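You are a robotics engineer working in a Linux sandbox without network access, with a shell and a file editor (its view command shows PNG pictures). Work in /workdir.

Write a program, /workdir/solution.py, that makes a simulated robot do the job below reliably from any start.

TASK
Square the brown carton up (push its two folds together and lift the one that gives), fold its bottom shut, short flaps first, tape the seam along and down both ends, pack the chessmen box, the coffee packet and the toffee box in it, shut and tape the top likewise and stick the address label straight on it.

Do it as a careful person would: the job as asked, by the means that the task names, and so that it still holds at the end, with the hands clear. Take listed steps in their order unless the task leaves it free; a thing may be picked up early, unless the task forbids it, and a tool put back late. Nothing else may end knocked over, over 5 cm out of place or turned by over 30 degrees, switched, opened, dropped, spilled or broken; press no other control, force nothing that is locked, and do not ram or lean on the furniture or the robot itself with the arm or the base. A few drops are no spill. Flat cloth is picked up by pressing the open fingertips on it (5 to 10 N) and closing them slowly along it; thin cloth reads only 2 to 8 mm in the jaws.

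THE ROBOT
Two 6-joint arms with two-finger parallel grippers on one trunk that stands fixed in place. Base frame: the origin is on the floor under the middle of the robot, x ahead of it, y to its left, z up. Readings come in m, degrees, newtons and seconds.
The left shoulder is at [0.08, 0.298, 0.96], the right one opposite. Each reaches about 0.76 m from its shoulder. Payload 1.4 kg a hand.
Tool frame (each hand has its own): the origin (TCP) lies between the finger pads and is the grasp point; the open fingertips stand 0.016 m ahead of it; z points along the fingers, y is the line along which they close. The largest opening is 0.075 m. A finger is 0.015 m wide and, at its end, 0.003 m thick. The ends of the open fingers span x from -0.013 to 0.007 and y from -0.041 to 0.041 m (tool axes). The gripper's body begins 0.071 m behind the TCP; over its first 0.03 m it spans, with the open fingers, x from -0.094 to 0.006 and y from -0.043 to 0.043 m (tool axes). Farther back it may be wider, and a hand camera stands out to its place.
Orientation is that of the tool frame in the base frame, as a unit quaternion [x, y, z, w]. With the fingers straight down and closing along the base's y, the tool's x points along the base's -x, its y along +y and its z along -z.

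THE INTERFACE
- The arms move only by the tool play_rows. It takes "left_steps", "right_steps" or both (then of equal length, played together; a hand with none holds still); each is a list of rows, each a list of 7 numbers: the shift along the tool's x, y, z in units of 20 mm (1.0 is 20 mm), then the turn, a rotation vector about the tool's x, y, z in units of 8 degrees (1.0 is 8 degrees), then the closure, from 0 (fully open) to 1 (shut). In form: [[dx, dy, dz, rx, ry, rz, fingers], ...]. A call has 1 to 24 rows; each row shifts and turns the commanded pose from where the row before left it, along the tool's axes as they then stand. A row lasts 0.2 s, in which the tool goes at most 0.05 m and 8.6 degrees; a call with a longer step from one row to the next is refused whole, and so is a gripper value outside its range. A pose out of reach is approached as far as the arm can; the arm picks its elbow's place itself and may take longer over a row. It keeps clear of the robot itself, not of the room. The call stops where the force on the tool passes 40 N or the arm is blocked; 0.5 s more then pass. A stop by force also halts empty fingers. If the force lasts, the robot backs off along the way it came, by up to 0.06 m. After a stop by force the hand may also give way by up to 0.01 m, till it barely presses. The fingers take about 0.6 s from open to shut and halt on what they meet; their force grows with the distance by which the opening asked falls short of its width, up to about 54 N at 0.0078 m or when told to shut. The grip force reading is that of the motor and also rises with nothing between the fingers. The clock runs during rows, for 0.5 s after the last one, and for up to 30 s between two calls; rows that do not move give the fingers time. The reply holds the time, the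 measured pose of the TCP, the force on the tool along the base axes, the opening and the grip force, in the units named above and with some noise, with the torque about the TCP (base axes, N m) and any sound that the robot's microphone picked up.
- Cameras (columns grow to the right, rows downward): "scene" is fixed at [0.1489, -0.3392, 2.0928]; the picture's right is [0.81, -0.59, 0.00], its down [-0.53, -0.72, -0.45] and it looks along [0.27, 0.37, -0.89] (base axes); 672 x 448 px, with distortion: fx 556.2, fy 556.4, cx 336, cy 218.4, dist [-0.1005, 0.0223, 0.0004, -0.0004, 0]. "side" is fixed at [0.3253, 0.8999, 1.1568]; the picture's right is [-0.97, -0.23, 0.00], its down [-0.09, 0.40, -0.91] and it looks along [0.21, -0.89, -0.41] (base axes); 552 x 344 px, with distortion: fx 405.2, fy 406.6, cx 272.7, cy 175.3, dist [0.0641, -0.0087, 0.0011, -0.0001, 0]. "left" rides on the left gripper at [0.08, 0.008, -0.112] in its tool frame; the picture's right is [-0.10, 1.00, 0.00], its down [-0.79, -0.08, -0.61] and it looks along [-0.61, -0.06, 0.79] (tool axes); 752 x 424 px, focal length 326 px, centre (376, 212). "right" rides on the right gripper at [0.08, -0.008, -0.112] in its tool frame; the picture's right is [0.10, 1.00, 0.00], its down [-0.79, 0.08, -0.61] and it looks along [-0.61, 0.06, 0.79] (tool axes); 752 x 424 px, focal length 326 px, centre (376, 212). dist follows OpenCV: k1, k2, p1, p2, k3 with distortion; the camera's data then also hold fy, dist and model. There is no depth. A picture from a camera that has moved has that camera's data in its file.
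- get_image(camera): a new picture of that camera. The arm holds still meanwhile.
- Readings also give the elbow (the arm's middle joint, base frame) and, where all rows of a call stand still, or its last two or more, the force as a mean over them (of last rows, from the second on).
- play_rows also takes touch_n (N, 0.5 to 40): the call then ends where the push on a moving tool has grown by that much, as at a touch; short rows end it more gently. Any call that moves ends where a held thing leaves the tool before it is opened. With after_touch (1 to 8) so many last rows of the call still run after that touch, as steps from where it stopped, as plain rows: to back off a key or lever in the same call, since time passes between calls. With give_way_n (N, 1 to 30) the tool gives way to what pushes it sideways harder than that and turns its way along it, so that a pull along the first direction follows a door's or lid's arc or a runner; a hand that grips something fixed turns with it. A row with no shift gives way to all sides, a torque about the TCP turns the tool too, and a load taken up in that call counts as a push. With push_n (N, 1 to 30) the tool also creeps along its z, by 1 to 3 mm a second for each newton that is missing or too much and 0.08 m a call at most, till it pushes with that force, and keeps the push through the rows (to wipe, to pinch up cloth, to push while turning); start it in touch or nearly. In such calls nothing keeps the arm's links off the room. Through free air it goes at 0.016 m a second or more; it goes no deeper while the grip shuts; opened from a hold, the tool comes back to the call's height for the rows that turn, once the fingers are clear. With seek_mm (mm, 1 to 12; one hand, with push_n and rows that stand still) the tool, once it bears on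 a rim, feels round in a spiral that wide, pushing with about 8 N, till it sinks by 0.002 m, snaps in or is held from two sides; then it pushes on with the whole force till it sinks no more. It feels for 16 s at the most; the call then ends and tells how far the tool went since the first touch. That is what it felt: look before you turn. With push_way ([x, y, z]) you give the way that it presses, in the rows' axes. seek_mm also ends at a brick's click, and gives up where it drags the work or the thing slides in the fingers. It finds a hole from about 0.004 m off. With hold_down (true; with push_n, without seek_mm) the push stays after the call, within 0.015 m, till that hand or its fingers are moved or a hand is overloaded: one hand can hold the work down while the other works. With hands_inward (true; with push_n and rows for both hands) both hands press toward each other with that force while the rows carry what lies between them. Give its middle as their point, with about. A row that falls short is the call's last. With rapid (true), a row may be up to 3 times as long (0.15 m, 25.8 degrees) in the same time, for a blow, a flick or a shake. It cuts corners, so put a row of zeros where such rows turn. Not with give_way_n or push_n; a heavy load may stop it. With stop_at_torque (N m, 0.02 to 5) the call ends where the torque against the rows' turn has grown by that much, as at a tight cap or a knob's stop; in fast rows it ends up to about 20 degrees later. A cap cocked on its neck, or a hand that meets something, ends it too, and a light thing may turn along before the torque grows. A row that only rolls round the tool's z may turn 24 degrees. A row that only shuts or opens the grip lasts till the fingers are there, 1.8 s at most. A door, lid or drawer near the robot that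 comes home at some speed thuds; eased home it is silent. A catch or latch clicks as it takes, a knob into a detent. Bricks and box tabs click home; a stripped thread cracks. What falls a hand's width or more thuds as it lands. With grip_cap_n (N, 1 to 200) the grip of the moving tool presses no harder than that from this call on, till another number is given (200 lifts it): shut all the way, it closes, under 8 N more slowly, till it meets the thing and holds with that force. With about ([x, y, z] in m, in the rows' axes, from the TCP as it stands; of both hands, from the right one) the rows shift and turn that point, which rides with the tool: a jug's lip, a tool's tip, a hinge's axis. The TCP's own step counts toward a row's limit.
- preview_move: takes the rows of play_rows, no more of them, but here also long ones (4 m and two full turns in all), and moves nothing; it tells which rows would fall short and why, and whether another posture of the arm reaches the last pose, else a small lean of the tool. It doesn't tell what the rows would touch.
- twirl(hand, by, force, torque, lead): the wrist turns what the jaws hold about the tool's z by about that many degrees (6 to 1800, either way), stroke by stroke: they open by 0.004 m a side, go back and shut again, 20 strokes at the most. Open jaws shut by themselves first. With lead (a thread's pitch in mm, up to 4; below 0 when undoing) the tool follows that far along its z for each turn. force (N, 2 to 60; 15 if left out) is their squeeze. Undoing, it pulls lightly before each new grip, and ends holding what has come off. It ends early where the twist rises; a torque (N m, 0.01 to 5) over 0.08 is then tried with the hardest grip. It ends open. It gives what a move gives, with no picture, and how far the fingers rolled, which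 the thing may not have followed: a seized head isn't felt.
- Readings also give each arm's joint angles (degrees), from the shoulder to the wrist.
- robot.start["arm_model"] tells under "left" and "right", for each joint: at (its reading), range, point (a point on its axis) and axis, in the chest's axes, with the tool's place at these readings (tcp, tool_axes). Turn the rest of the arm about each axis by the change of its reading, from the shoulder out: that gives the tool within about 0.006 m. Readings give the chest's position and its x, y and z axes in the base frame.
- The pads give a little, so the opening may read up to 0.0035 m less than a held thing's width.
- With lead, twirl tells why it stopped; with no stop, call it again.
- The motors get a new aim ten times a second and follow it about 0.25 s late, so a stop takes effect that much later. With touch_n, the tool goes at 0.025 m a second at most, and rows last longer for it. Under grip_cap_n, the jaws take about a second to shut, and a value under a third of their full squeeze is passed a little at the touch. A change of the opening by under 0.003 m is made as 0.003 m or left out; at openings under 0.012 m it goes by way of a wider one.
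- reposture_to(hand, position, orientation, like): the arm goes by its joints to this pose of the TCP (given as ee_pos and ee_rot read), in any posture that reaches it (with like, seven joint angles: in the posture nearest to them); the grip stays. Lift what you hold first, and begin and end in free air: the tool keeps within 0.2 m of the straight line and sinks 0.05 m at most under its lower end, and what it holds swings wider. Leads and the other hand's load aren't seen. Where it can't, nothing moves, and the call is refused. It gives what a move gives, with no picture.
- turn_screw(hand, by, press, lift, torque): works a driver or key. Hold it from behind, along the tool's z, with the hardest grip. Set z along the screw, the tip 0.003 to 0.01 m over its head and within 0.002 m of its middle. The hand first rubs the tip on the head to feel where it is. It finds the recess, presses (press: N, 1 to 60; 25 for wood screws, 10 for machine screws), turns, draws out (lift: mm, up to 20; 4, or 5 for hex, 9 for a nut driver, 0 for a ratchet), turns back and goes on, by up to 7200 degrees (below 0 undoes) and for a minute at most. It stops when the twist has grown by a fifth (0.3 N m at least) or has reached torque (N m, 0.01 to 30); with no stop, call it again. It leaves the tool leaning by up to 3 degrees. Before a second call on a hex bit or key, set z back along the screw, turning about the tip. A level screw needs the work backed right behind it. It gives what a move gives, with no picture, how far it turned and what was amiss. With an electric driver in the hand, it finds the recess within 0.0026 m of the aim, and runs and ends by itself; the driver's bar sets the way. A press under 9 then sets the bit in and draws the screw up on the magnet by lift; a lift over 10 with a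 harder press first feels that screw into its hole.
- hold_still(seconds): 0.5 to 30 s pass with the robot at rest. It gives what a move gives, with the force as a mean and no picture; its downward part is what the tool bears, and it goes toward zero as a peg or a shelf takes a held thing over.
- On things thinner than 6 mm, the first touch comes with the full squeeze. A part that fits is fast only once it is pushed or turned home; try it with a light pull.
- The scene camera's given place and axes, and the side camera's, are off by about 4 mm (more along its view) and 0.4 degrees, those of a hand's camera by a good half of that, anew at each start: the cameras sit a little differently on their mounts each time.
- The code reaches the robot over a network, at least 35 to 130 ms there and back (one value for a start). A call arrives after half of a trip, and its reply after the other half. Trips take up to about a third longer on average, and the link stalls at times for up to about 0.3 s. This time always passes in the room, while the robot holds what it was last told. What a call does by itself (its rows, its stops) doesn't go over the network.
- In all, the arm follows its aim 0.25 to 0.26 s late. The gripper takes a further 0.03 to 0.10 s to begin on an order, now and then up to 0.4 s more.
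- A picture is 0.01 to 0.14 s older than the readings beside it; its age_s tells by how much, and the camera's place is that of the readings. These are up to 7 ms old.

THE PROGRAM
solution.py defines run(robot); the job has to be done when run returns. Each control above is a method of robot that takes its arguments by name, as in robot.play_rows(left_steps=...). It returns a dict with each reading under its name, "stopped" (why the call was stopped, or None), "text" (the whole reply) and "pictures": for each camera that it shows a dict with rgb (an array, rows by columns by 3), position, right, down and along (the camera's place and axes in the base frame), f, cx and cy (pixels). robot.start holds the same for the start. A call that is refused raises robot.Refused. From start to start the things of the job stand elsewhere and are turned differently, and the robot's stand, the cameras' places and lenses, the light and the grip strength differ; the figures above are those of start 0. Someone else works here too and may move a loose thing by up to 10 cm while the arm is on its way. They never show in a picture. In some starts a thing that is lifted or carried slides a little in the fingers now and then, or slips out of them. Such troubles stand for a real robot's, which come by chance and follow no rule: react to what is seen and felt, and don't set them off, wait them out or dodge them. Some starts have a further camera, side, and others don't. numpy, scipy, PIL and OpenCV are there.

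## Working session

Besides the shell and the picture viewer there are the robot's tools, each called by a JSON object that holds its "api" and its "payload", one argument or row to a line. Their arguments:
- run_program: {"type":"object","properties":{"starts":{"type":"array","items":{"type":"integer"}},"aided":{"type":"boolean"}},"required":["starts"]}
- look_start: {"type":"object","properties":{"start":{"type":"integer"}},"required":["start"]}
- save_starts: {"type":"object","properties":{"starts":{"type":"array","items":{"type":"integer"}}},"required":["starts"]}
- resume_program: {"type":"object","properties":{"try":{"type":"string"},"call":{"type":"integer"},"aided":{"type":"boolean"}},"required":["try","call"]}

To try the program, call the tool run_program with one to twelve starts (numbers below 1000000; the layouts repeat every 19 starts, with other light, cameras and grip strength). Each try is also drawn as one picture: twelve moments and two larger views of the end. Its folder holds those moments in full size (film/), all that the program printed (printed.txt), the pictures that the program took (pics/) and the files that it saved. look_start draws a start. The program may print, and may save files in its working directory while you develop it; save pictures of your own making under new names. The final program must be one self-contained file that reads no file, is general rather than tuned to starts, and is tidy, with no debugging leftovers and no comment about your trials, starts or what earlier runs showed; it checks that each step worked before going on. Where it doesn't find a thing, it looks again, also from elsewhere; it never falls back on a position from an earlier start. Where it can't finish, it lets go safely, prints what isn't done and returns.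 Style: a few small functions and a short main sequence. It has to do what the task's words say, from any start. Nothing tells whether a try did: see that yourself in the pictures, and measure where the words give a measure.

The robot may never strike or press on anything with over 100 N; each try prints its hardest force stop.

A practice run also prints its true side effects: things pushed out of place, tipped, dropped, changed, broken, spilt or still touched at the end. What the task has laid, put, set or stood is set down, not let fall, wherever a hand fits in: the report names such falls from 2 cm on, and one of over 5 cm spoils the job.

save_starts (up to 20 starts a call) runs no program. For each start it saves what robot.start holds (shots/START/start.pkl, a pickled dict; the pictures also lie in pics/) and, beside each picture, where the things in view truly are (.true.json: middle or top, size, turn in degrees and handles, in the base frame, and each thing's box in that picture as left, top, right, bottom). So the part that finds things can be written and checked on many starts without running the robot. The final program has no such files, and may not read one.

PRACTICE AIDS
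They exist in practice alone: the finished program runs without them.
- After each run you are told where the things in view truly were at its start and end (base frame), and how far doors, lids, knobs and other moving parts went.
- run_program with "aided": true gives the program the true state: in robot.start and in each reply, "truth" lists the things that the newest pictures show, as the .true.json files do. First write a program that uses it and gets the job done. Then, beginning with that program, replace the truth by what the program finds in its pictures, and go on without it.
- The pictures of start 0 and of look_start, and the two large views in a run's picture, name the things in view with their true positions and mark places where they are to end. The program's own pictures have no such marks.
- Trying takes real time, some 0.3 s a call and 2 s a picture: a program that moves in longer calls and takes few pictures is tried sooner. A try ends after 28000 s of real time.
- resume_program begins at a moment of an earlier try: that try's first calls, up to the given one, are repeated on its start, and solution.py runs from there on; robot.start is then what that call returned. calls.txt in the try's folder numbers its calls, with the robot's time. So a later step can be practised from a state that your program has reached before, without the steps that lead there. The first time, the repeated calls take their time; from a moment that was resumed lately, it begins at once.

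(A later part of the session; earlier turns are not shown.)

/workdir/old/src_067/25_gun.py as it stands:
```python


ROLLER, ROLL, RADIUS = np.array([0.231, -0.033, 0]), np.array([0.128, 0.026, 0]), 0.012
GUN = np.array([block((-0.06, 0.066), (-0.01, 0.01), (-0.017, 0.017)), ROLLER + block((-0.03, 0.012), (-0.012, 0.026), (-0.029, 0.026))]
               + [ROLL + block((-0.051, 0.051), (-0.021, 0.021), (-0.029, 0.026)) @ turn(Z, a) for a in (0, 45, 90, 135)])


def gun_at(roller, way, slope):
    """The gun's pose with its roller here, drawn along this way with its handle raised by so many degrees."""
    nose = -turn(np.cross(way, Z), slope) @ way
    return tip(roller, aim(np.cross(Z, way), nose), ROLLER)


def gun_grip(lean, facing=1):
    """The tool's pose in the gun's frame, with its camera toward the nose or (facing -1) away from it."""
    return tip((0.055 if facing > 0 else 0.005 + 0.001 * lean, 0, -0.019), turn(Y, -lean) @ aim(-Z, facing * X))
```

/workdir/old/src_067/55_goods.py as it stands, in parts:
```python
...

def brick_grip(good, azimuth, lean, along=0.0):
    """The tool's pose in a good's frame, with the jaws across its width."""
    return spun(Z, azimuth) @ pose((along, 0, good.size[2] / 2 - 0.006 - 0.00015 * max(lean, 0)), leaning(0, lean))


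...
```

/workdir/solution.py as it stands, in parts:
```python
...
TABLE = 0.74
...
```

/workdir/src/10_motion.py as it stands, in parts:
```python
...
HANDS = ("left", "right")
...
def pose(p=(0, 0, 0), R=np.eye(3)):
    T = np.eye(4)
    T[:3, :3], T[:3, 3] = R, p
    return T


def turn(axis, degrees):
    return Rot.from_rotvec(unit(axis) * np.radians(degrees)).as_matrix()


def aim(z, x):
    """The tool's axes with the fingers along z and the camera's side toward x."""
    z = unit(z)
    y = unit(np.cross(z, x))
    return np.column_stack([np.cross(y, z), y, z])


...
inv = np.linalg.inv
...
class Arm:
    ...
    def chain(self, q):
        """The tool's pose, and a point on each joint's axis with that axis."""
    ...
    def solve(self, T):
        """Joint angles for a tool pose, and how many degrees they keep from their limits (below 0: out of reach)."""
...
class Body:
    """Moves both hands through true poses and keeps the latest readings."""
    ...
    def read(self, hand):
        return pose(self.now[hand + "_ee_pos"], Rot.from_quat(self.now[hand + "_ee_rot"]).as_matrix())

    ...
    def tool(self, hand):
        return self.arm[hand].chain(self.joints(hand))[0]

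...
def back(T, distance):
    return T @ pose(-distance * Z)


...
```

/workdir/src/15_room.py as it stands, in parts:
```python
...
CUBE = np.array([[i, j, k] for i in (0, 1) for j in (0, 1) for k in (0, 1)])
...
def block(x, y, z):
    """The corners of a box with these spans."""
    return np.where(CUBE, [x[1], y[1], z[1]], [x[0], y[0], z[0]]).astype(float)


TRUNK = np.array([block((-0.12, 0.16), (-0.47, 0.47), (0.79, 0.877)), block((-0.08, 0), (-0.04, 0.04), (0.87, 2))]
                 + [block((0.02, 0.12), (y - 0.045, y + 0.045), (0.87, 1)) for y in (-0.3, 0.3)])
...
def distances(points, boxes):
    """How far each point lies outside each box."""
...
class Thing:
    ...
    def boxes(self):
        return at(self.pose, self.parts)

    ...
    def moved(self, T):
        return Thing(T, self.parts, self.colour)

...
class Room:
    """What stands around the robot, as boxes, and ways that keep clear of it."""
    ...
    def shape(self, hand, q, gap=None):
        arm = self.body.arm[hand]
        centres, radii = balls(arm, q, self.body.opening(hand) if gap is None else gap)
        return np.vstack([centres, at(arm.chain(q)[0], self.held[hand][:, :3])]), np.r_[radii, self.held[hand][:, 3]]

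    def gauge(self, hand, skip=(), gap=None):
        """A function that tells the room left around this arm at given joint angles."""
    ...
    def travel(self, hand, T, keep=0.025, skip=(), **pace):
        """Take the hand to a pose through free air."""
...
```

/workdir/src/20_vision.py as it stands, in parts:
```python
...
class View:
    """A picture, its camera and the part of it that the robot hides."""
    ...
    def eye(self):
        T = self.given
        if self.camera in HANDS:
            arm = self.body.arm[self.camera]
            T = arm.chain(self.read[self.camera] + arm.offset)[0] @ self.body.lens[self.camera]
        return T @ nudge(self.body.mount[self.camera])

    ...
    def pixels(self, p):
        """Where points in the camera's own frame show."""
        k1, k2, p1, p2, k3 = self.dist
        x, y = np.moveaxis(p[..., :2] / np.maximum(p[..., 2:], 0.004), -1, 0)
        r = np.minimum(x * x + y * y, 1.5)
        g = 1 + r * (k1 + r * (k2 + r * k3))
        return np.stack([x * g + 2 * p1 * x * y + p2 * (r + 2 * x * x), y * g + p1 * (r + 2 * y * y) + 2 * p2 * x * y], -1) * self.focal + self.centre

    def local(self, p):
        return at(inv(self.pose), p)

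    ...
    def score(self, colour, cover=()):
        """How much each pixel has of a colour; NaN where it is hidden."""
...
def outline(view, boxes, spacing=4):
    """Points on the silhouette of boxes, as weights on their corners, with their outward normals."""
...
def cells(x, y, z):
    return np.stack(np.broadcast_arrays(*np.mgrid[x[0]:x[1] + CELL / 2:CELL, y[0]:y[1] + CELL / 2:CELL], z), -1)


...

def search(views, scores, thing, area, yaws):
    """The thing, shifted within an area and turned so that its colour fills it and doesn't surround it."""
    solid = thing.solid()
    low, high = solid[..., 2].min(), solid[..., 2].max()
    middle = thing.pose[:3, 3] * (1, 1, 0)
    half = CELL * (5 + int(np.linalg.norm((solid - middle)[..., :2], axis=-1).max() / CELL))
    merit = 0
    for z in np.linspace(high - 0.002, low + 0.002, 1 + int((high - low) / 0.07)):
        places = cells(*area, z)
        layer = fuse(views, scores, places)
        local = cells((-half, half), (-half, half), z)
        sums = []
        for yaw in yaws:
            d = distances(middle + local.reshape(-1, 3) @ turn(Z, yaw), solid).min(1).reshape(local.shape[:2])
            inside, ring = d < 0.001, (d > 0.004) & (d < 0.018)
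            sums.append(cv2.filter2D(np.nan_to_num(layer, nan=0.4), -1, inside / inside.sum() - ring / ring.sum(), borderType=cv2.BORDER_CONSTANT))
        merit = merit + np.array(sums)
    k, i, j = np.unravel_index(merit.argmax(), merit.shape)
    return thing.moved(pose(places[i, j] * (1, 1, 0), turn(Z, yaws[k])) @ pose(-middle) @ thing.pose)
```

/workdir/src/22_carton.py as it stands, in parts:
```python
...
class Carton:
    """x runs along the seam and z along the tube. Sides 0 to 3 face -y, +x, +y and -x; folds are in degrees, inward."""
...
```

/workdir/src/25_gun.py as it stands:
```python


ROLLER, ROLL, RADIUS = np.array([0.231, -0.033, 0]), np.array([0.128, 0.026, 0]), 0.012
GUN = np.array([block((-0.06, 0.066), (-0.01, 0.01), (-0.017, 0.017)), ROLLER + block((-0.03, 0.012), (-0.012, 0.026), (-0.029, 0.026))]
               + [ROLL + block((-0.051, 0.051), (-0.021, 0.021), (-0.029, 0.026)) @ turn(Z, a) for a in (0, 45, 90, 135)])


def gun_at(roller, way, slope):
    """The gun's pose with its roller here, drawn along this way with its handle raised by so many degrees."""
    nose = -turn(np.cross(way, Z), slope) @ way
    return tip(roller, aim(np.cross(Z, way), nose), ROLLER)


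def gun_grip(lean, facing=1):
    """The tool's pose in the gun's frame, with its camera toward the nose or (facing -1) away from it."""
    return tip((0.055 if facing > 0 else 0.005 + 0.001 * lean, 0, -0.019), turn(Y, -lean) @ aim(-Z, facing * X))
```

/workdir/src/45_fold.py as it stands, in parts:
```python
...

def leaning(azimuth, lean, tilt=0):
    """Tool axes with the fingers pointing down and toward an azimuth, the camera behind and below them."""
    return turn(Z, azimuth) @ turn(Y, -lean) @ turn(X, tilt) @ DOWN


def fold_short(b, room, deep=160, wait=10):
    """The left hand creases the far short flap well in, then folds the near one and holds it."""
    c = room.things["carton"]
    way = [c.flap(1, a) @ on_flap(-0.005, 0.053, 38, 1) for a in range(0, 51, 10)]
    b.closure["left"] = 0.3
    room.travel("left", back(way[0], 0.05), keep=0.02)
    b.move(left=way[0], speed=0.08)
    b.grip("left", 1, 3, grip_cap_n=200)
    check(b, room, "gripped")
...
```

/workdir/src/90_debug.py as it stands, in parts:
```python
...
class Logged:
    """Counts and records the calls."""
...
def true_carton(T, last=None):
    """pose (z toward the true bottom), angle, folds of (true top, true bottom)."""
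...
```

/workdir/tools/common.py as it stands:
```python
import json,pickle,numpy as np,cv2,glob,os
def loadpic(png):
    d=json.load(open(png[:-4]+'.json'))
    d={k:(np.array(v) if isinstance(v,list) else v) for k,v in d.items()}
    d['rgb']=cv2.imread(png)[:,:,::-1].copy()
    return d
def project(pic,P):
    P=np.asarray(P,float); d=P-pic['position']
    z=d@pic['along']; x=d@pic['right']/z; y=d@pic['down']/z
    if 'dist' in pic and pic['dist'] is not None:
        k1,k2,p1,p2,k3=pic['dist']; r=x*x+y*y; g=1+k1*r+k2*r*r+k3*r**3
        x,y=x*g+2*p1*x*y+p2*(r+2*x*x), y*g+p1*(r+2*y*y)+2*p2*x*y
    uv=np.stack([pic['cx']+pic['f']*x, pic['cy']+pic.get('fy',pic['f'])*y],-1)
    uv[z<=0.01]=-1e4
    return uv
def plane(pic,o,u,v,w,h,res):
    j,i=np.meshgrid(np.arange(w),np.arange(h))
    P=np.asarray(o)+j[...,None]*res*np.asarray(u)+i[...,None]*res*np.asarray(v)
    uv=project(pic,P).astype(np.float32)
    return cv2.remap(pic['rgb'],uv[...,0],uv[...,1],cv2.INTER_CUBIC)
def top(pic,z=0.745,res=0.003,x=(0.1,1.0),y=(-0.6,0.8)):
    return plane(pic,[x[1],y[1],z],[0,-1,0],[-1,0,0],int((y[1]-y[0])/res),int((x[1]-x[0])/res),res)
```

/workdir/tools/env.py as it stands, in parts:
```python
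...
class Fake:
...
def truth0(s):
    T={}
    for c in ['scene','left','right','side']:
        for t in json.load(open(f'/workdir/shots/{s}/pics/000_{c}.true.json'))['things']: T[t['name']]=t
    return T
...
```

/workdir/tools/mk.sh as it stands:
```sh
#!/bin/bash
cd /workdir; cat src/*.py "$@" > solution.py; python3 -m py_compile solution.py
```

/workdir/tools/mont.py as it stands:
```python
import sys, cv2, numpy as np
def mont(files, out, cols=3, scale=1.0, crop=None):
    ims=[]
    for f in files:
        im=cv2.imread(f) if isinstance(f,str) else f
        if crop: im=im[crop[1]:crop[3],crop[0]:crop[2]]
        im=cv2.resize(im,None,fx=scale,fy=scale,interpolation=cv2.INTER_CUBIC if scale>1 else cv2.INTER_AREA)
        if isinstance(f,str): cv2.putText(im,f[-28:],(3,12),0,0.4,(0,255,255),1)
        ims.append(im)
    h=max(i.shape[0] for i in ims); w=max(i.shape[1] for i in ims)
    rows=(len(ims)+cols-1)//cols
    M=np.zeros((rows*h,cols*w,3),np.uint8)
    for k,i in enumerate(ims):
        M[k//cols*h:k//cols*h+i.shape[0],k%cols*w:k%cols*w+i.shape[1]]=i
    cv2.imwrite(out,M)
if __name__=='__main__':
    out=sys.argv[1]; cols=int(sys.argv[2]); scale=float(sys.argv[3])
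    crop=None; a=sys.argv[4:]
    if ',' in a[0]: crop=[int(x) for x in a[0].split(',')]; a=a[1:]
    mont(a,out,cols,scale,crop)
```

```bash
cd /workdir && python3 - <<'E'
p='/workdir/src/45_fold.py'; s=open(p).read()
i=s.index('def leaning('); j=s.index('def fold_short')
lean=s[i:j]; s=s[:i]+s[j:]; open(p,'w').write(s)
p='/workdir/src/10_motion.py'; s=open(p).read(); open(p,'w').write(s+'\n\n'+lean.rstrip()+'\n')
p='/workdir/src/55_goods.py'; s=open(p).read()
s=s[s.index('\n\ndef brick_grip'):]; open(p,'w').write(s)
E
cat >> src/25_gun.py <<'E'


def brick(size, colour):
    return Thing(pose((0, 0, TABLE + size[2] / 2)), (CUBE - 0.5) * size, colour)


GOODS = {"chessmen box": brick((0.125, 0.055, 0.042), "wood"), "coffee packet": brick((0.105, 0.056, 0.04), "red"), "toffee box": brick((0.09, 0.05, 0.034), "blue")}
MODELS = {"carton": Carton(pose((0, 0, TABLE + 0.0063), aim(-X, -Y)), 2), "gun": Thing(pose((0, 0, TABLE + 0.029)), GUN, "warm"),
          "label": Thing(pose((0, 0, TABLE + 0.075)), block((-0.057, 0.057), (-0.038, 0.038), (0, 0.0003)), "white"), **GOODS}
FEEDER = block((-0.033, 0.085), (-0.06, 0.06), (-0.075, -0.001))
LEAFLET = block((0, 0.03), (-0.21, 0.21), (0, 0.3)) @ turn(Y, -28)
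E
cat >> tools/env.py <<'E'
def startviews(s):
    b=Body(Fake(s)); b.picture=lambda c:b.now['pictures'][c]
    return b,[View(b,c) for c in b.mount]
def draw(view,boxes,col=(0,255,0),im=None):
    if im is None: im=np.clip(170*view.rgb[:,:,::-1]*(1-0.5*view.hidden[...,None]*[1,1,0]),0,255).astype(np.uint8).copy()
    B=view.local(boxes); w,n=outline(view,B,2)
    for u in view.pixels(w@B.reshape(-1,3)):
        if 0<=u[0]<im.shape[1]-1 and 0<=u[1]<im.shape[0]-1: cv2.circle(im,(int(round(u[0])),int(round(u[1]))),1,col,-1)
    return im
def sheet(ims,cols,w=500,f='/workdir/v/a.png'):
    ims=[cv2.resize(i,(w,int(w*i.shape[0]/i.shape[1])),interpolation=cv2.INTER_AREA) for i in ims]; h=max(i.shape[0] for i in ims)
    S=np.zeros((h*-(-len(ims)//cols),w*cols,3),np.uint8)
    for k,i in enumerate(ims): S[k//cols*h:k//cols*h+i.shape[0],k%cols*w:k%cols*w+w]=i
    cv2.imwrite(f,S)
def true_things(T):
    out={}
    for n,m in MODELS.items():
        t=T.get(dict(gun='red tape gun',label='address label').get(n,n))
        if n=='carton': P,a,f=true_carton(T); out[n]=Carton(P,a,*f)
        elif t: out[n]=m.moved(pose(t['centre'],turn(Z,t['yaw']+90*(n=='label')))@pose((-0.093,-0.017,0) if n=='gun' else (0,0,0)))
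    return out
def err(a,t):
    D=a.pose[:3,:3]@t.pose[:3,:3].T; return np.r_[(a.pose-t.pose)[:3,3]*1000,(np.degrees(np.arctan2(D[1,0],D[0,0]))+90)%180-90]
E
cat > tools/t1.py <<'E'
exec(open('/workdir/tools/env.py').read())
import time
ims=[]
for s in range(19):
    b,V=startviews(s); T=true_things(truth0(s)); t0=time.time(); out=[]
    for n,m in MODELS.items():
        yaws=range(-90,90,10) if n in GOODS else range(-60,61,6)
        f=search(V,[v.score(m.colour) for v in V],m,((0.1,0.9),(-0.55,0.75)),yaws)
        out.append(str(err(f,T[n])[[0,1,3]].round().astype(int)) if n in T else '-')
    print(s,*out,round(time.time()-t0,1))
    if s in(7,10): ims+=[draw(v,T['carton'].boxes()) for v in V]
sheet(ims,4,450)
E
python3 tools/t1.py
```

```text
0 [-3 -1 -2] - [-338 -461  -66] [-11   2  -2] [-227  728   22] [-6 -6  2] 0.5
1 [ 3 -5  0] - [-271 -243  -68] [-204 -195   77] [ -1 -15  -5] [-1 -6  4] 0.5
2 [-1  3  1] - [-209 -388  -58] [154 858 -52] [-99 794 -45] [  0 -10  -4] 0.5
3 [-5  6  3] - [-256 -275  -62] [-321  843    4] [-219  711   49] [-1 -7 -2] 0.5
4 [5 5 0] - [-155 -345  -60] [-205 -345  -90] [-2 12  1] [ 2 10 12] 0.5
5 [3 0 5] [ 10 116 -65] [-213 -459  -52] [-4  3  3] [-6  3 -3] [-6  4 -4] 0.5
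6 [-5 15  0] - [-255 -395  -60] [-15 644   3] [-152  766   42] [-3 17  1] 0.5
7 [0 0 1] - [-157 -346  -65] [-346 -223    9] [ 0  7 -4] [-1  1  4] 0.5
8 [-2 -3 -1] - [-344 -420  -68] [-3  3 -3] [ 0  2 -4] [-6  2  6] 0.5
9 [ 0 20  0] - [-205 -295  -60] [150 136  18] [ 26 745  -8] [-5 19 -4] 0.5
10 [-3 -1  2] [  85 -124   65] [-346 -511  -63] [-444  551  -83] [-7 -1  5] [-6  1 -6] 0.4
11 [-5  0  0] - [-355 -395  -60] [-6  0 -4] [-98 705  89] [-8  0 -1] 0.5
12 [0 5 0] - [-305 -395  -60] [-8 -9 -1] [-221  714  -79] [ -8 -12  -1] 0.4
13 [-1  4  3] - [-156 -460  -71] [-122 -524    7] [-79 715  66] [-4  1  3] 0.5
14 [6 3 1] - [-130 -373  -56] [ 91 878  89] [-70 858  52] [ 1 -1 -7] 0.5
15 [ 4  5 -2] - [-331 -289  -55] [-443  784   71] [ 1  0 -4] [-39  56  -2] 0.5
16 [0 0 0] - [-255 -295  -60] [237 954 -90] [-235  727   19] [-6 -9 -4] 0.5
17 [0 6 2] - [-274 -466  -29] [3 6 0] [ 2 11 -4] [-28  18   8] 0.5
18 [0 4 1] - [-287 -415   88] [-361 -667   11] [-8 -2  7] [-5 -5 -2] 0.5/workdir/src/20_vision.py:175: RuntimeWarning: invalid value encountered in divide
  sums.append(cv2.filter2D(np.nan_to_num(layer, nan=0.4), -1, inside / inside.sum() - ring / ring.sum(), borderType=cv2.BORDER_CONSTANT))
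```

View /workdir/v/a.png

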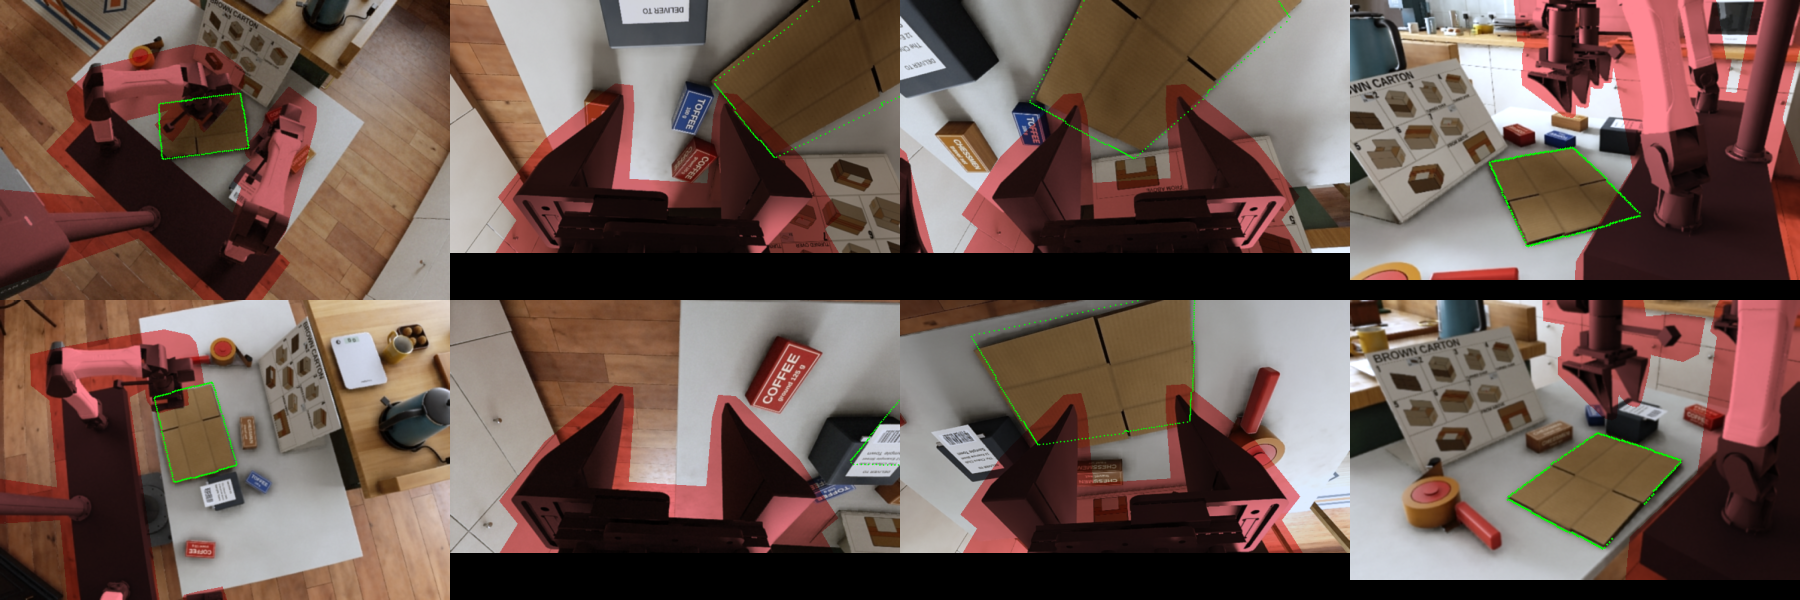

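```bash
cd /workdir && python3 - <<'E'
p='/workdir/src/20_vision.py'; s=open(p).read()
s=s.replace("def search(views, scores, thing, area, yaws):","def search(views, scores, thing, area, yaws, taken=TRUNK):")
s=s.replace("for z in np.linspace(high - 0.002, low + 0.002, 1 + int((high - low) / 0.07)):","for z in low + (high - low) * np.linspace(0.8, 0.1, 1 + int((high - low) / 0.07)):")
s=s.replace('''    k, i, j = np.unravel_index''','''    merit -= (distances(cells(*area, low + 0.004).reshape(-1, 3), taken).min(1) < 0.012).reshape(layer.shape)
    k, i, j = np.unravel_index''')
open(p,'w').write(s)
E
cat > src/27_look.py <<'E'


REST = {"left": pose((0.27, 0.48, 0.99), leaning(-20, 10)), "right": pose((0.28, -0.35, 0.99), leaning(15, 10))}
SIGHT = pose((0.08, 0, -0.112), aim((-0.36, 0, 0.93), X))


def rest(b, room, *hands):
    for hand in hands:
        b.closure[hand] = 0
        room.travel(hand, REST[hand], rest=1)


def look(b):
    return [View(b, camera) for camera in b.mount]


def look_around(b, room, hand, target, count):
    """Pictures of a place by one hand, from postures that differ as much as they can."""
    arm, clearance, rng = b.arm[hand], room.gauge(hand, gap=0.075), np.random.default_rng(1)
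    postures, views = [], []
    for azimuth, slant, roll, distance in rng.uniform((-180, 5, -180, 0.3), (180, 50, 180, 0.45), (1500, 4)):
        q, margin = arm.solve(back(pose(target, leaning(azimuth, slant) @ turn(Z, roll)), distance) @ inv(SIGHT))
        if margin > 10 and abs(q[4] - 90) < 60 and clearance(q) > 0.05:
            postures.append(q)
    visited = [np.mean(postures, axis=0)] if postures else []
    for _ in postures[:count]:
        visited.append(max(postures, key=lambda q: np.linalg.norm((q - visited) / np.std(postures, axis=0).clip(1), axis=1).min()))
        room.travel(hand, arm.chain(visited[-1])[0], keep=0.04, rest=1)
        views.append(View(b, hand))
    return views
E
cat > exp/s1.py <<'E'
def run(robot):
    robot=Logged(robot); b=robot.body=Body(robot); room=Room(b)
    room.things["unknown"]=Thing(np.eye(4),[block((0.1,1),(-0.7,0.9),(0.5,0.82)),block((0.57,1),(-0.15,0.5),(0.5,1.02))])
    rest(b,room,*sorted(HANDS,key=lambda h:-b.tool(h)[2,3]))
    V=look(b); m=MODELS['carton']
    c=search(V,[v.score(m.colour) for v in V],m,((0.1,0.9),(-0.55,0.75)),range(-60,61,6))
    for h in HANDS:
        V+=look_around(b,room,h,c.pose[:3,3],7)
        V+=[View(b,k) for k in b.mount if k not in HANDS]
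        rest(b,room,h)
    pickle.dump(b.robot.log,open('log.pkl','wb'))
    print(' '*3000)
E
cat > tools/t2.py <<'E'
exec(open('/workdir/tools/env.py').read())
import time
for s in range(19):
    b,V=startviews(s); room=Room(b); T=true_things(truth0(s)); t0=time.time(); Q=[]
    def play(tr,**o):
        for h,t in tr.items():
            R=t[-1].T; b.goal[h]=t[-1]; b.now[h+'_ee_pos']=R[:3,3]; b.now[h+'_ee_rot']=Rot.from_matrix(R[:3,:3]).as_quat(); Q.append(b.arm[h].solve(R)[0])
    b.play=play
    room.things["unknown"]=Thing(np.eye(4),[block((0.1,1),(-0.7,0.9),(0.5,0.82)),block((0.57,1),(-0.15,0.5),(0.5,1.02))])
    rest(b,room,*HANDS)
    for h in HANDS: look_around(b,room,h,T['carton'].pose[:3,3],7); rest(b,room,h)
    print(s,len(Q),round(time.time()-t0,1),end='; ')
print(np.round(Q))
E
python3 tools/t2.py; tools/mk.sh exp/s1.py
```

```text
0 18 2.3; 1 18 2.5; 2 18 2.6; 3 18 2.5; 4 18 2.8; 5 18 2.5; 6 18 2.4; 7 18 2.2; 8 18 2.1; 9 18 2.2; 10 18 2.3; 11 18 1.9; 12 18 2.0; 13 18 2.1; 14 18 2.3; 15 18 2.7; 16 18 2.3; 17 18 2.2; 18 18 2.1; [[ -38.    1.  100.   73.   82.  -58.]
 [ -11.  -10.  110.   71.   86.  -26.]
 [ -32.  -44.  159.   42.   44.   94.]
 [  41.  -19.  150.   21.  112. -102.]
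 [ -47.   12.  127.   63.   35.   83.]
 [  65.   33.   97.   71.  135. -100.]
 [  69.  -33.  140.   58.  133.  -79.]
 [  26.  -49.  139.   58.   92.   49.]
 [ -10.    0.  134.   32.   60.  102.]
 [ -38.    1.  100.   73.   82.  -58.]
 [  19.   12.  129.    5.   39.   82.]
 [  80.    4.  129.   11.  131.  -70.]
 [  88.   46.   61.   73.  141.  -38.]
 [  22.   35.   72.   64.   46.   44.]
 [  64.    7.  130.   -1.  104.  108.]
 [  43.   56.   41.   68.   72.  -28.]
 [  62.   43.   43.   76.  100.   90.]
 [ -11.  -10.  110.   71.   86.  -26.]]
```

{"api": "run_program", "payload": {
  "starts": [0,1,2,3,4,5,7,8,11,13,14,16],
  "aided": true
}}

```text
start 0: the program ran to its end; ended at 92 s after 48 calls; force stops 0; side effects: none; picture: runs/068_start0/film.png
truly, at the start (base frame, m): brown carton middle [0.493, 0.303, 0.742], turned -106.0 degrees; chessmen box middle [0.646, -0.042, 0.761], turned -18.0 degrees; brown carton inside top [0.45, 0.316, 0.818], turned -106.0 degrees; coffee packet middle [0.642, -0.203, 0.76], turned 158.0 degrees; toffee box middle [0.681, 0.186, 0.757], turned -172.0 degrees; address label middle [0.438, -0.089, 0.815], turned -84.0 degrees; brown carton back bottom flap middle [0.366, 0.184, 0.751], turned to 0.0 degrees (shut 90.0, open 0.0); brown carton front bottom flap middle [0.408, 0.328, 0.742], turned to 0.0 degrees (shut 90.0, open 0.0); brown carton left bottom flap middle [0.421, 0.361, 0.748], turned to 0.0 degrees (shut 90.0, open 0.0); brown carton back wall middle [0.452, 0.159, 0.751], turned to 178.0 degrees (shut 90.0, open 0.0); brown carton right wall middle [0.442, 0.125, 0.744], turned to 2.0 degrees (shut 90.0, open 0.0); brown carton left wall middle [0.503, 0.337, 0.748], turned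 to 2.0 degrees (shut 90.0, open 0.0); brown carton back top flap middle [0.537, 0.135, 0.751], turned to 0.0 degrees (shut 90.0, open 0.0); brown carton front top flap middle [0.579, 0.279, 0.742], turned to 0.0 degrees (shut 90.0, open 0.0); brown carton left top flap middle [0.585, 0.314, 0.748], turned to 0.0 degrees (shut 90.0, open 0.0); label feeder middle [0.464, -0.086, 0.777], turned -84.0 degrees
truly, at the end (base frame, m): brown carton middle [0.493, 0.303, 0.742], turned -106.0 degrees; chessmen box middle [0.646, -0.042, 0.761], turned -18.0 degrees; brown carton inside top [0.45, 0.316, 0.818], turned -106.0 degrees; coffee packet middle [0.642, -0.203, 0.76], turned 158.0 degrees; toffee box middle [0.681, 0.186, 0.757], turned -172.0 degrees; address label middle [0.438, -0.089, 0.815], turned -84.0 degrees; brown carton left bottom flap middle [0.421, 0.361, 0.748], turned to 0.0 degrees (shut 90.0, open 0.0); brown carton front bottom flap middle [0.408, 0.328, 0.742], turned to 0.0 degrees (shut 90.0, open 0.0); red tape gun middle [0.499, 0.549, 0.769], turned 10.0 degrees; brown carton left wall middle [0.503, 0.337, 0.748], turned to 2.0 degrees (shut 90.0, open 0.0); label feeder middle [0.464, -0.086, 0.777], turned -84.0 degrees; brown carton back bottom flap middle [0.366, 0.184, 0.751], turned to 0.0 degrees (shut 90.0, open 0.0); brown carton right bottom flap middle [0.36, 0.149, 0.744], turned to -0.0 degrees (shut 90.0, open 0.0); brown carton left top flap middle [0.585, 0.314, 0.748], turned to 0.0 degrees (shut 90.0, open 0.0); brown carton back wall middle [0.452, 0.159, 0.751], turned to 178.0 degrees (shut 90.0, open 0.0); brown carton front top flap middle [0.579, 0.279, 0.742], turned to 0.0 degrees (shut 90.0, open 0.0)
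truly, parts that move: brown carton back bottom flap turns from 90 (shut) to 0 (open) degrees: 0 at the start, 0 to 0 on the way, 0 at the end; brown carton front bottom flap turns from 90 (shut) to 0 (open) degrees: 0 at the start, 0 to 0 on the way, 0 at the end; brown carton left bottom flap turns from 90 (shut) to 0 (open) degrees: 0 at the start, 0 to 0 on the way, 0 at the end; brown carton back wall turns from 90 (shut) to 0 (open) degrees: 178 at the start, 178 to 178 on the way, 178 at the end; brown carton right wall turns from 90 (shut) to 0 (open) degrees: 2 at the start, 2 to 2 on the way, 2 at the end; brown carton left wall turns from 90 (shut) to 0 (open) degrees: 2 at the start, 2 to 2 on the way, 2 at the end; brown carton back top flap turns from 90 (shut) to 0 (open) degrees: 0 at the start, 0 to 0 on the way, 0 at the end; brown carton front top flap turns from 90 (shut) to 0 (open) degrees: 0 at the start, 0 to 0 on the way, 0 at the end

start 1: the program ran to its end; ended at 93 s after 46 calls; force stops 0; side effects: none; picture: runs/068_start1/film.png
truly, at the start (base frame, m): brown carton middle [0.392, 0.188, 0.742], turned -102.0 degrees; chessmen box middle [0.379, -0.135, 0.761], turned -167.0 degrees; brown carton inside top [0.349, 0.197, 0.818], turned -102.0 degrees; coffee packet middle [0.606, -0.16, 0.76], turned 125.0 degrees; toffee box middle [0.546, 0.026, 0.757], turned -64.0 degrees; address label middle [0.371, -0.307, 0.815], turned -82.0 degrees; brown carton back bottom flap middle [0.274, 0.06, 0.751], turned to 0.0 degrees (shut 90.0, open 0.0); brown carton front bottom flap middle [0.306, 0.207, 0.742], turned to 0.0 degrees (shut 90.0, open 0.0); brown carton left bottom flap middle [0.317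, 0.24, 0.748], turned to 0.0 degrees (shut 90.0, open 0.0); brown carton back wall middle [0.361, 0.042, 0.751], turned to 178.0 degrees (shut 90.0, open 0.0); brown carton right bottom flap middle [0.271, 0.025, 0.744], turned to -0.0 degrees (shut 90.0, open 0.0); brown carton left wall middle [0.4, 0.222, 0.748], turned to 2.0 degrees (shut 90.0, open 0.0); brown carton right wall middle [0.354, 0.007, 0.744], turned to 2.0 degrees (shut 90.0, open 0.0); brown carton back top flap middle [0.448, 0.023, 0.751], turned to 0.0 degrees (shut 90.0, open 0.0); brown carton front top flap middle [0.479, 0.17, 0.742], turned to 0.0 degrees (shut 90.0, open 0.0); brown carton left top flap middle [0.483, 0.205, 0.748], turned to 0.0 degrees (shut 90.0, open 0.0)
truly, at the end (base frame, m): brown carton middle [0.392, 0.188, 0.742], turned -102.0 degrees; chessmen box middle [0.379, -0.135, 0.761], turned -167.0 degrees; brown carton inside top [0.349, 0.197, 0.818], turned -102.0 degrees; coffee packet middle [0.606, -0.16, 0.76], turned 125.0 degrees; toffee box middle [0.546, 0.026, 0.757], turned -64.0 degrees; address label middle [0.371, -0.307, 0.815], turned -82.0 degrees; label feeder middle [0.397, -0.304, 0.777], turned -82.0 degrees; red tape gun middle [0.387, 0.478, 0.769], turned 10.0 degrees; brown carton left bottom flap middle [0.317, 0.24, 0.748], turned to 0.0 degrees (shut 90.0, open 0.0); brown carton front bottom flap middle [0.306, 0.207, 0.742], turned to 0.0 degrees (shut 90.0, open 0.0); brown carton left wall middle [0.4, 0.222, 0.748], turned to 2.0 degrees (shut 90.0, open 0.0); brown carton left top flap middle [0.483, 0.205, 0.748], turned to 0.0 degrees (shut 90.0, open 0.0); brown carton right wall middle [0.354, 0.007, 0.744], turned to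 2.0 degrees (shut 90.0, open 0.0); brown carton front top flap middle [0.479, 0.17, 0.742], turned to 0.0 degrees (shut 90.0, open 0.0); brown carton right bottom flap middle [0.271, 0.025, 0.744], turned to -0.0 degrees (shut 90.0, open 0.0)
truly, parts that move: brown carton back bottom flap turns from 90 (shut) to 0 (open) degrees: 0 at the start, 0 to 0 on the way, 0 at the end; brown carton front bottom flap turns from 90 (shut) to 0 (open) degrees: 0 at the start, 0 to 0 on the way, 0 at the end; brown carton left bottom flap turns from 90 (shut) to 0 (open) degrees: 0 at the start, 0 to 0 on the way, 0 at the end; brown carton back wall turns from 90 (shut) to 0 (open) degrees: 178 at the start, 178 to 178 on the way, 178 at the end; brown carton right bottom flap turns from 90 (shut) to 0 (open) degrees: -0 at the start, -0 to -0 on the way, -0 at the end; brown carton left wall turns from 90 (shut) to 0 (open) degrees: 2 at the start, 2 to 2 on the way, 2 at the end; brown carton right wall turns from 90 (shut) to 0 (open) degrees: 2 at the start, 2 to 2 on the way, 2 at the end; brown carton back top flap turns from 90 (shut) to 0 (open) degrees: 0 at the start, 0 to 0 on the way, 0 at the end

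start 2: the program ran to its end; ended at 108 s after 48 calls; force stops 0; side effects: none; picture: runs/068_start2/film.png
truly, at the start (base frame, m): brown carton middle [0.425, 0.188, 0.742], turned -109.0 degrees; chessmen box middle [0.546, -0.163, 0.761], turned -128.0 degrees; brown carton inside top [0.383, 0.202, 0.818], turned -109.0 degrees; coffee packet middle [0.624, -0.369, 0.76], turned 175.0 degrees; toffee box middle [0.6, 0.11, 0.757], turned -96.0 degrees; address label middle [0.309, -0.162, 0.815], turned -92.0 degrees; brown carton back bottom flap middle [0.293, 0.075, 0.751], turned to 0.0 degrees (shut 90.0, open 0.0); brown carton front bottom flap middle [0.341, 0.217, 0.742], turned to 0.0 degrees (shut 90.0, open 0.0); brown carton right bottom flap middle [0.285, 0.04, 0.744], turned to -0.0 degrees (shut 90.0, open 0.0); brown carton back wall middle [0.377, 0.046, 0.751], turned to 178.0 degrees (shut 90.0, open 0.0); brown carton left bottom flap middle [0.356, 0.249, 0.748], turned to 0.0 degrees (shut 90.0, open 0.0); brown carton left wall middle [0.436, 0.222, 0.748], turned to 2.0 degrees (shut 90.0, open 0.0); brown carton back top flap middle [0.461, 0.018, 0.751], turned to 0.0 degrees (shut 90.0, open 0.0); brown carton front top flap middle [0.509, 0.16, 0.742], turned to 0.0 degrees (shut 90.0, open 0.0); brown carton right top flap middle [0.446, -0.014, 0.744], turned to -0.0 degrees (shut 90.0, open 0.0); brown carton left top flap middle [0.517, 0.194, 0.748], turned to 0.0 degrees (shut 90.0, open 0.0)
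truly, at the end (base frame, m): brown carton middle [0.425, 0.188, 0.742], turned -109.0 degrees; chessmen box middle [0.546, -0.163, 0.761], turned -128.0 degrees; brown carton inside top [0.383, 0.202, 0.818], turned -109.0 degrees; coffee packet middle [0.624, -0.369, 0.76], turned 175.0 degrees; toffee box middle [0.6, 0.11, 0.757], turned -96.0 degrees; address label middle [0.309, -0.162, 0.815], turned -92.0 degrees; label feeder middle [0.335, -0.163, 0.777], turned -92.0 degrees; red tape gun middle [0.482, 0.425, 0.769], turned -3.0 degrees; brown carton left bottom flap middle [0.356, 0.249, 0.748], turned to 0.0 degrees (shut 90.0, open 0.0); brown carton front bottom flap middle [0.341, 0.217, 0.742], turned to 0.0 degrees (shut 90.0, open 0.0); brown carton left wall middle [0.436, 0.222, 0.748], turned to 2.0 degrees (shut 90.0, open 0.0); brown carton left top flap middle [0.517, 0.194, 0.748], turned to 0.0 degrees (shut 90.0, open 0.0)
truly, parts that move: brown carton back bottom flap turns from 90 (shut) to 0 (open) degrees: 0 at the start, 0 to 0 on the way, 0 at the end; brown carton front bottom flap turns from 90 (shut) to 0 (open) degrees: 0 at the start, 0 to 0 on the way, 0 at the end; brown carton right bottom flap turns from 90 (shut) to 0 (open) degrees: -0 at the start, -0 to -0 on the way, -0 at the end; brown carton back wall turns from 90 (shut) to 0 (open) degrees: 178 at the start, 178 to 178 on the way, 178 at the end; brown carton left bottom flap turns from 90 (shut) to 0 (open) degrees: 0 at the start, 0 to 0 on the way, 0 at the end; brown carton left wall turns from 90 (shut) to 0 (open) degrees: 2 at the start, 2 to 2 on the way, 2 at the end; brown carton back top flap turns from 90 (shut) to 0 (open) degrees: 0 at the start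, 0 to 0 on the way, 0 at the end; brown carton front top flap turns from 90 (shut) to 0 (open) degrees: 0 at the start, 0 to 0 on the way, 0 at the end

start 3: the program ran to its end; ended at 85 s after 44 calls; force stops 0; side effects: none; picture: runs/068_start3/film.png
truly, at the start (base frame, m): brown carton middle [0.431, 0.234, 0.742], turned -87.0 degrees; chessmen box middle [0.481, -0.118, 0.761], turned -4.0 degrees; brown carton inside top [0.387, 0.231, 0.818], turned -87.0 degrees; coffee packet middle [0.539, -0.246, 0.76], turned -29.0 degrees; toffee box middle [0.281, -0.108, 0.757], turned 12.0 degrees; address label middle [0.356, -0.275, 0.815], turned -88.0 degrees; brown carton back bottom flap middle [0.35, 0.079, 0.751], turned to 0.0 degrees (shut 90.0, open 0.0); brown carton front bottom flap middle [0.342, 0.229, 0.742], turned to 0.0 degrees (shut 90.0, open 0.0); brown carton left bottom flap middle [0.344, 0.264, 0.748], turned to 0.0 degrees (shut 90.0, open 0.0); brown carton back wall middle [0.439, 0.084, 0.751], turned to 178.0 degrees (shut 90.0, open 0.0); brown carton right bottom flap middle [0.356, 0.044, 0.744], turned to -0.0 degrees (shut 90.0, open 0.0); brown carton left wall middle [0.429, 0.269, 0.748], turned to 2.0 degrees (shut 90.0, open 0.0); brown carton right wall middle [0.441, 0.049, 0.744], turned to 2.0 degrees (shut 90.0, open 0.0); label feeder middle [0.382, -0.274, 0.777], turned -88.0 degrees; brown carton back top flap middle [0.528, 0.089, 0.751], turned to 0.0 degrees (shut 90.0, open 0.0); brown carton front top flap middle [0.52, 0.238, 0.742], turned to 0.0 degrees (shut 90.0, open 0.0)
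truly, at the end (base frame, m): brown carton middle [0.431, 0.234, 0.742], turned -87.0 degrees; chessmen box middle [0.481, -0.118, 0.761], turned -4.0 degrees; brown carton inside top [0.387, 0.231, 0.818], turned -87.0 degrees; coffee packet middle [0.539, -0.246, 0.76], turned -29.0 degrees; toffee box middle [0.281, -0.108, 0.757], turned 12.0 degrees; address label middle [0.356, -0.275, 0.815], turned -88.0 degrees; label feeder middle [0.382, -0.274, 0.777], turned -88.0 degrees; red tape gun middle [0.401, 0.495, 0.769], turned 16.0 degrees; brown carton left bottom flap middle [0.344, 0.264, 0.748], turned to 0.0 degrees (shut 90.0, open 0.0); brown carton left wall middle [0.429, 0.269, 0.748], turned to 2.0 degrees (shut 90.0, open 0.0); brown carton front bottom flap middle [0.342, 0.229, 0.742], turned to 0.0 degrees (shut 90.0, open 0.0); brown carton left top flap middle [0.514, 0.273, 0.748], turned to 0.0 degrees (shut 90.0, open 0.0); brown carton front top flap middle [0.52, 0.238, 0.742], turned to 0.0 degrees (shut 90.0, open 0.0)
truly, parts that move: brown carton back bottom flap turns from 90 (shut) to 0 (open) degrees: 0 at the start, 0 to 0 on the way, 0 at the end; brown carton front bottom flap turns from 90 (shut) to 0 (open) degrees: 0 at the start, 0 to 0 on the way, 0 at the end; brown carton left bottom flap turns from 90 (shut) to 0 (open) degrees: 0 at the start, 0 to 0 on the way, 0 at the end; brown carton back wall turns from 90 (shut) to 0 (open) degrees: 178 at the start, 178 to 178 on the way, 178 at the end; brown carton right bottom flap turns from 90 (shut) to 0 (open) degrees: -0 at the start, -0 to -0 on the way, -0 at the end; brown carton left wall turns from 90 (shut) to 0 (open) degrees: 2 at the start, 2 to 2 on the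 way, 2 at the end; brown carton right wall turns from 90 (shut) to 0 (open) degrees: 2 at the start, 2 to 2 on the way, 2 at the end; brown carton back top flap turns from 90 (shut) to 0 (open) degrees: 0 at the start, 0 to 0 on the way, 0 at the end

start 4: the program ran to its end; ended at 104 s after 48 calls; force stops 0; side effects: none; picture: runs/068_start4/film.png
truly, at the start (base frame, m): brown carton middle [0.325, 0.24, 0.742], turned -90.0 degrees; chessmen box middle [0.47, -0.14, 0.761], turned 0.0 degrees; brown carton inside top [0.28, 0.24, 0.818], turned -90.0 degrees; coffee packet middle [0.452, -0.257, 0.76], turned 89.0 degrees; toffee box middle [0.553, -0.035, 0.757], turned 98.0 degrees; address label middle [0.255, -0.205, 0.815], turned -90.0 degrees; brown carton left wall middle [0.325, 0.275, 0.748], turned to 2.0 degrees (shut 90.0, open 0.0); brown carton left bottom flap middle [0.24, 0.275, 0.748], turned to 0.0 degrees (shut 90.0, open 0.0); brown carton front bottom flap middle [0.236, 0.24, 0.742], turned to 0.0 degrees (shut 90.0, open 0.0); brown carton left top flap middle [0.41, 0.275, 0.748], turned to 0.0 degrees (shut 90.0, open 0.0); brown carton front top flap middle [0.414, 0.24, 0.742], turned to 0.0 degrees (shut 90.0, open 0.0); brown carton back wall middle [0.325, 0.09, 0.751], turned to 178.0 degrees (shut 90.0, open 0.0); brown carton back bottom flap middle [0.236, 0.09, 0.751], turned to 0.0 degrees (shut 90.0, open 0.0); brown carton back top flap middle [0.414, 0.09, 0.751], turned to 0.0 degrees (shut 90.0, open 0.0); label feeder middle [0.281, -0.205, 0.777], turned -90.0 degrees; brown carton right top flap middle [0.41, 0.055, 0.744], turned to -0.0 degrees (shut 90.0, open 0.0)
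truly, at the end (base frame, m): brown carton middle [0.325, 0.24, 0.742], turned -90.0 degrees; chessmen box middle [0.47, -0.14, 0.761], turned 0.0 degrees; brown carton inside top [0.28, 0.24, 0.818], turned -90.0 degrees; coffee packet middle [0.452, -0.257, 0.76], turned 89.0 degrees; toffee box middle [0.553, -0.035, 0.757], turned 98.0 degrees; address label middle [0.255, -0.205, 0.815], turned -90.0 degrees; label feeder middle [0.281, -0.205, 0.777], turned -90.0 degrees; red tape gun middle [0.404, 0.489, 0.769], turned 10.0 degrees; brown carton left bottom flap middle [0.24, 0.275, 0.748], turned to 0.0 degrees (shut 90.0, open 0.0); brown carton left wall middle [0.325, 0.275, 0.748], turned to 2.0 degrees (shut 90.0, open 0.0); brown carton left top flap middle [0.41, 0.275, 0.748], turned to 0.0 degrees (shut 90.0, open 0.0); brown carton front bottom flap middle [0.236, 0.24, 0.742], turned to 0.0 degrees (shut 90.0, open 0.0); brown carton front top flap middle [0.414, 0.24, 0.742], turned to 0.0 degrees (shut 90.0, open 0.0)
truly, parts that move: brown carton left wall turns from 90 (shut) to 0 (open) degrees: 2 at the start, 2 to 2 on the way, 2 at the end; brown carton left bottom flap turns from 90 (shut) to 0 (open) degrees: 0 at the start, 0 to 0 on the way, 0 at the end; brown carton front bottom flap turns from 90 (shut) to 0 (open) degrees: 0 at the start, 0 to 0 on the way, 0 at the end; brown carton left top flap turns from 90 (shut) to 0 (open) degrees: 0 at the start, 0 to 0 on the way, 0 at the end; brown carton front top flap turns from 90 (shut) to 0 (open) degrees: 0 at the start, 0 to 0 on the way, 0 at the end; brown carton back wall turns from 90 (shut) to 0 (open) degrees: 178 at the start, 178 to 178 on the way, 178 at the end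; brown carton back bottom flap turns from 90 (shut) to 0 (open) degrees: 0 at the start, 0 to 0 on the way, 0 at the end; brown carton back top flap turns from 90 (shut) to 0 (open) degrees: 0 at the start, 0 to 0 on the way, 0 at the end

start 5: the program ran to its end; ended at 109 s after 49 calls; force stops 0; side effects: none; picture: runs/068_start5/film.png
truly, at the start (base frame, m): brown carton middle [0.331, 0.289, 0.742], turned -113.0 degrees; chessmen box middle [0.564, -0.133, 0.761], turned 157.0 degrees; brown carton inside top [0.29, 0.306, 0.818], turned -113.0 degrees; coffee packet middle [0.321, -0.343, 0.76], turned -177.0 degrees; toffee box middle [0.531, -0.004, 0.757], turned -156.0 degrees; address label middle [0.313, -0.091, 0.815], turned -98.0 degrees; brown carton left wall middle [0.344, 0.321, 0.748], turned to 2.0 degrees (shut 90.0, open 0.0); brown carton left bottom flap middle [0.266, 0.354, 0.748], turned to 0.0 degrees (shut 90.0, open 0.0); brown carton front bottom flap middle [0.249, 0.323, 0.742], turned to 0.0 degrees (shut 90.0, open 0.0); brown carton back wall middle [0.272, 0.151, 0.751], turned to 178.0 degrees (shut 90.0, open 0.0); brown carton back bottom flap middle [0.191, 0.185, 0.751], turned to 0.0 degrees (shut 90.0, open 0.0); brown carton left top flap middle [0.423, 0.288, 0.748], turned to 0.0 degrees (shut 90.0, open 0.0); brown carton front top flap middle [0.413, 0.254, 0.742], turned to 0.0 degrees (shut 90.0, open 0.0); brown carton back top flap middle [0.354, 0.116, 0.751], turned to 0.0 degrees (shut 90.0, open 0.0); label feeder middle [0.339, -0.094, 0.777], turned -98.0 degrees; red tape gun middle [0.366, 0.519, 0.769], turned 5.0 degrees
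truly, at the end (base frame, m): brown carton middle [0.331, 0.289, 0.742], turned -113.0 degrees; chessmen box middle [0.564, -0.133, 0.761], turned 157.0 degrees; brown carton inside top [0.29, 0.306, 0.818], turned -113.0 degrees; coffee packet middle [0.321, -0.343, 0.76], turned -177.0 degrees; toffee box middle [0.531, -0.004, 0.757], turned -156.0 degrees; address label middle [0.313, -0.091, 0.815], turned -98.0 degrees; red tape gun middle [0.366, 0.519, 0.769], turned 5.0 degrees; brown carton left bottom flap middle [0.266, 0.354, 0.748], turned to 0.0 degrees (shut 90.0, open 0.0); brown carton front bottom flap middle [0.249, 0.323, 0.742], turned to 0.0 degrees (shut 90.0, open 0.0); brown carton left wall middle [0.344, 0.321, 0.748], turned to 2.0 degrees (shut 90.0, open 0.0); label feeder middle [0.339, -0.094, 0.777], turned -98.0 degrees; brown carton left top flap middle [0.423, 0.288, 0.748], turned to 0.0 degrees (shut 90.0, open 0.0); brown carton front top flap middle [0.413, 0.254, 0.742], turned to 0.0 degrees (shut 90.0, open 0.0); brown carton back bottom flap middle [0.191, 0.185, 0.751], turned to 0.0 degrees (shut 90.0, open 0.0); brown carton back wall middle [0.272, 0.151, 0.751], turned to 178.0 degrees (shut 90.0, open 0.0); brown carton right wall middle [0.259, 0.118, 0.744], turned to 2.0 degrees (shut 90.0, open 0.0)
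truly, parts that move: brown carton left wall turns from 90 (shut) to 0 (open) degrees: 2 at the start, 2 to 2 on the way, 2 at the end; brown carton left bottom flap turns from 90 (shut) to 0 (open) degrees: 0 at the start, 0 to 0 on the way, 0 at the end; brown carton front bottom flap turns from 90 (shut) to 0 (open) degrees: 0 at the start, 0 to 0 on the way, 0 at the end; brown carton back wall turns from 90 (shut) to 0 (open) degrees: 178 at the start, 178 to 178 on the way, 178 at the end; brown carton back bottom flap turns from 90 (shut) to 0 (open) degrees: 0 at the start, 0 to 0 on the way, 0 at the end; brown carton left top flap turns from 90 (shut) to 0 (open) degrees: 0 at the start, 0 to 0 on the way, 0 at the end; brown carton front top flap turns from 90 (shut) to 0 (open) degrees: 0 at the start, 0 to 0 on the way, 0 at the end; brown carton back top flap turns from 90 (shut) to 0 (open) degrees: 0 at the start, 0 to 0 on the way, 0 at the end

start 7: the program ran to its end; ended at 95 s after 47 calls; force stops 0; side effects: none; picture: runs/068_start7/film.png
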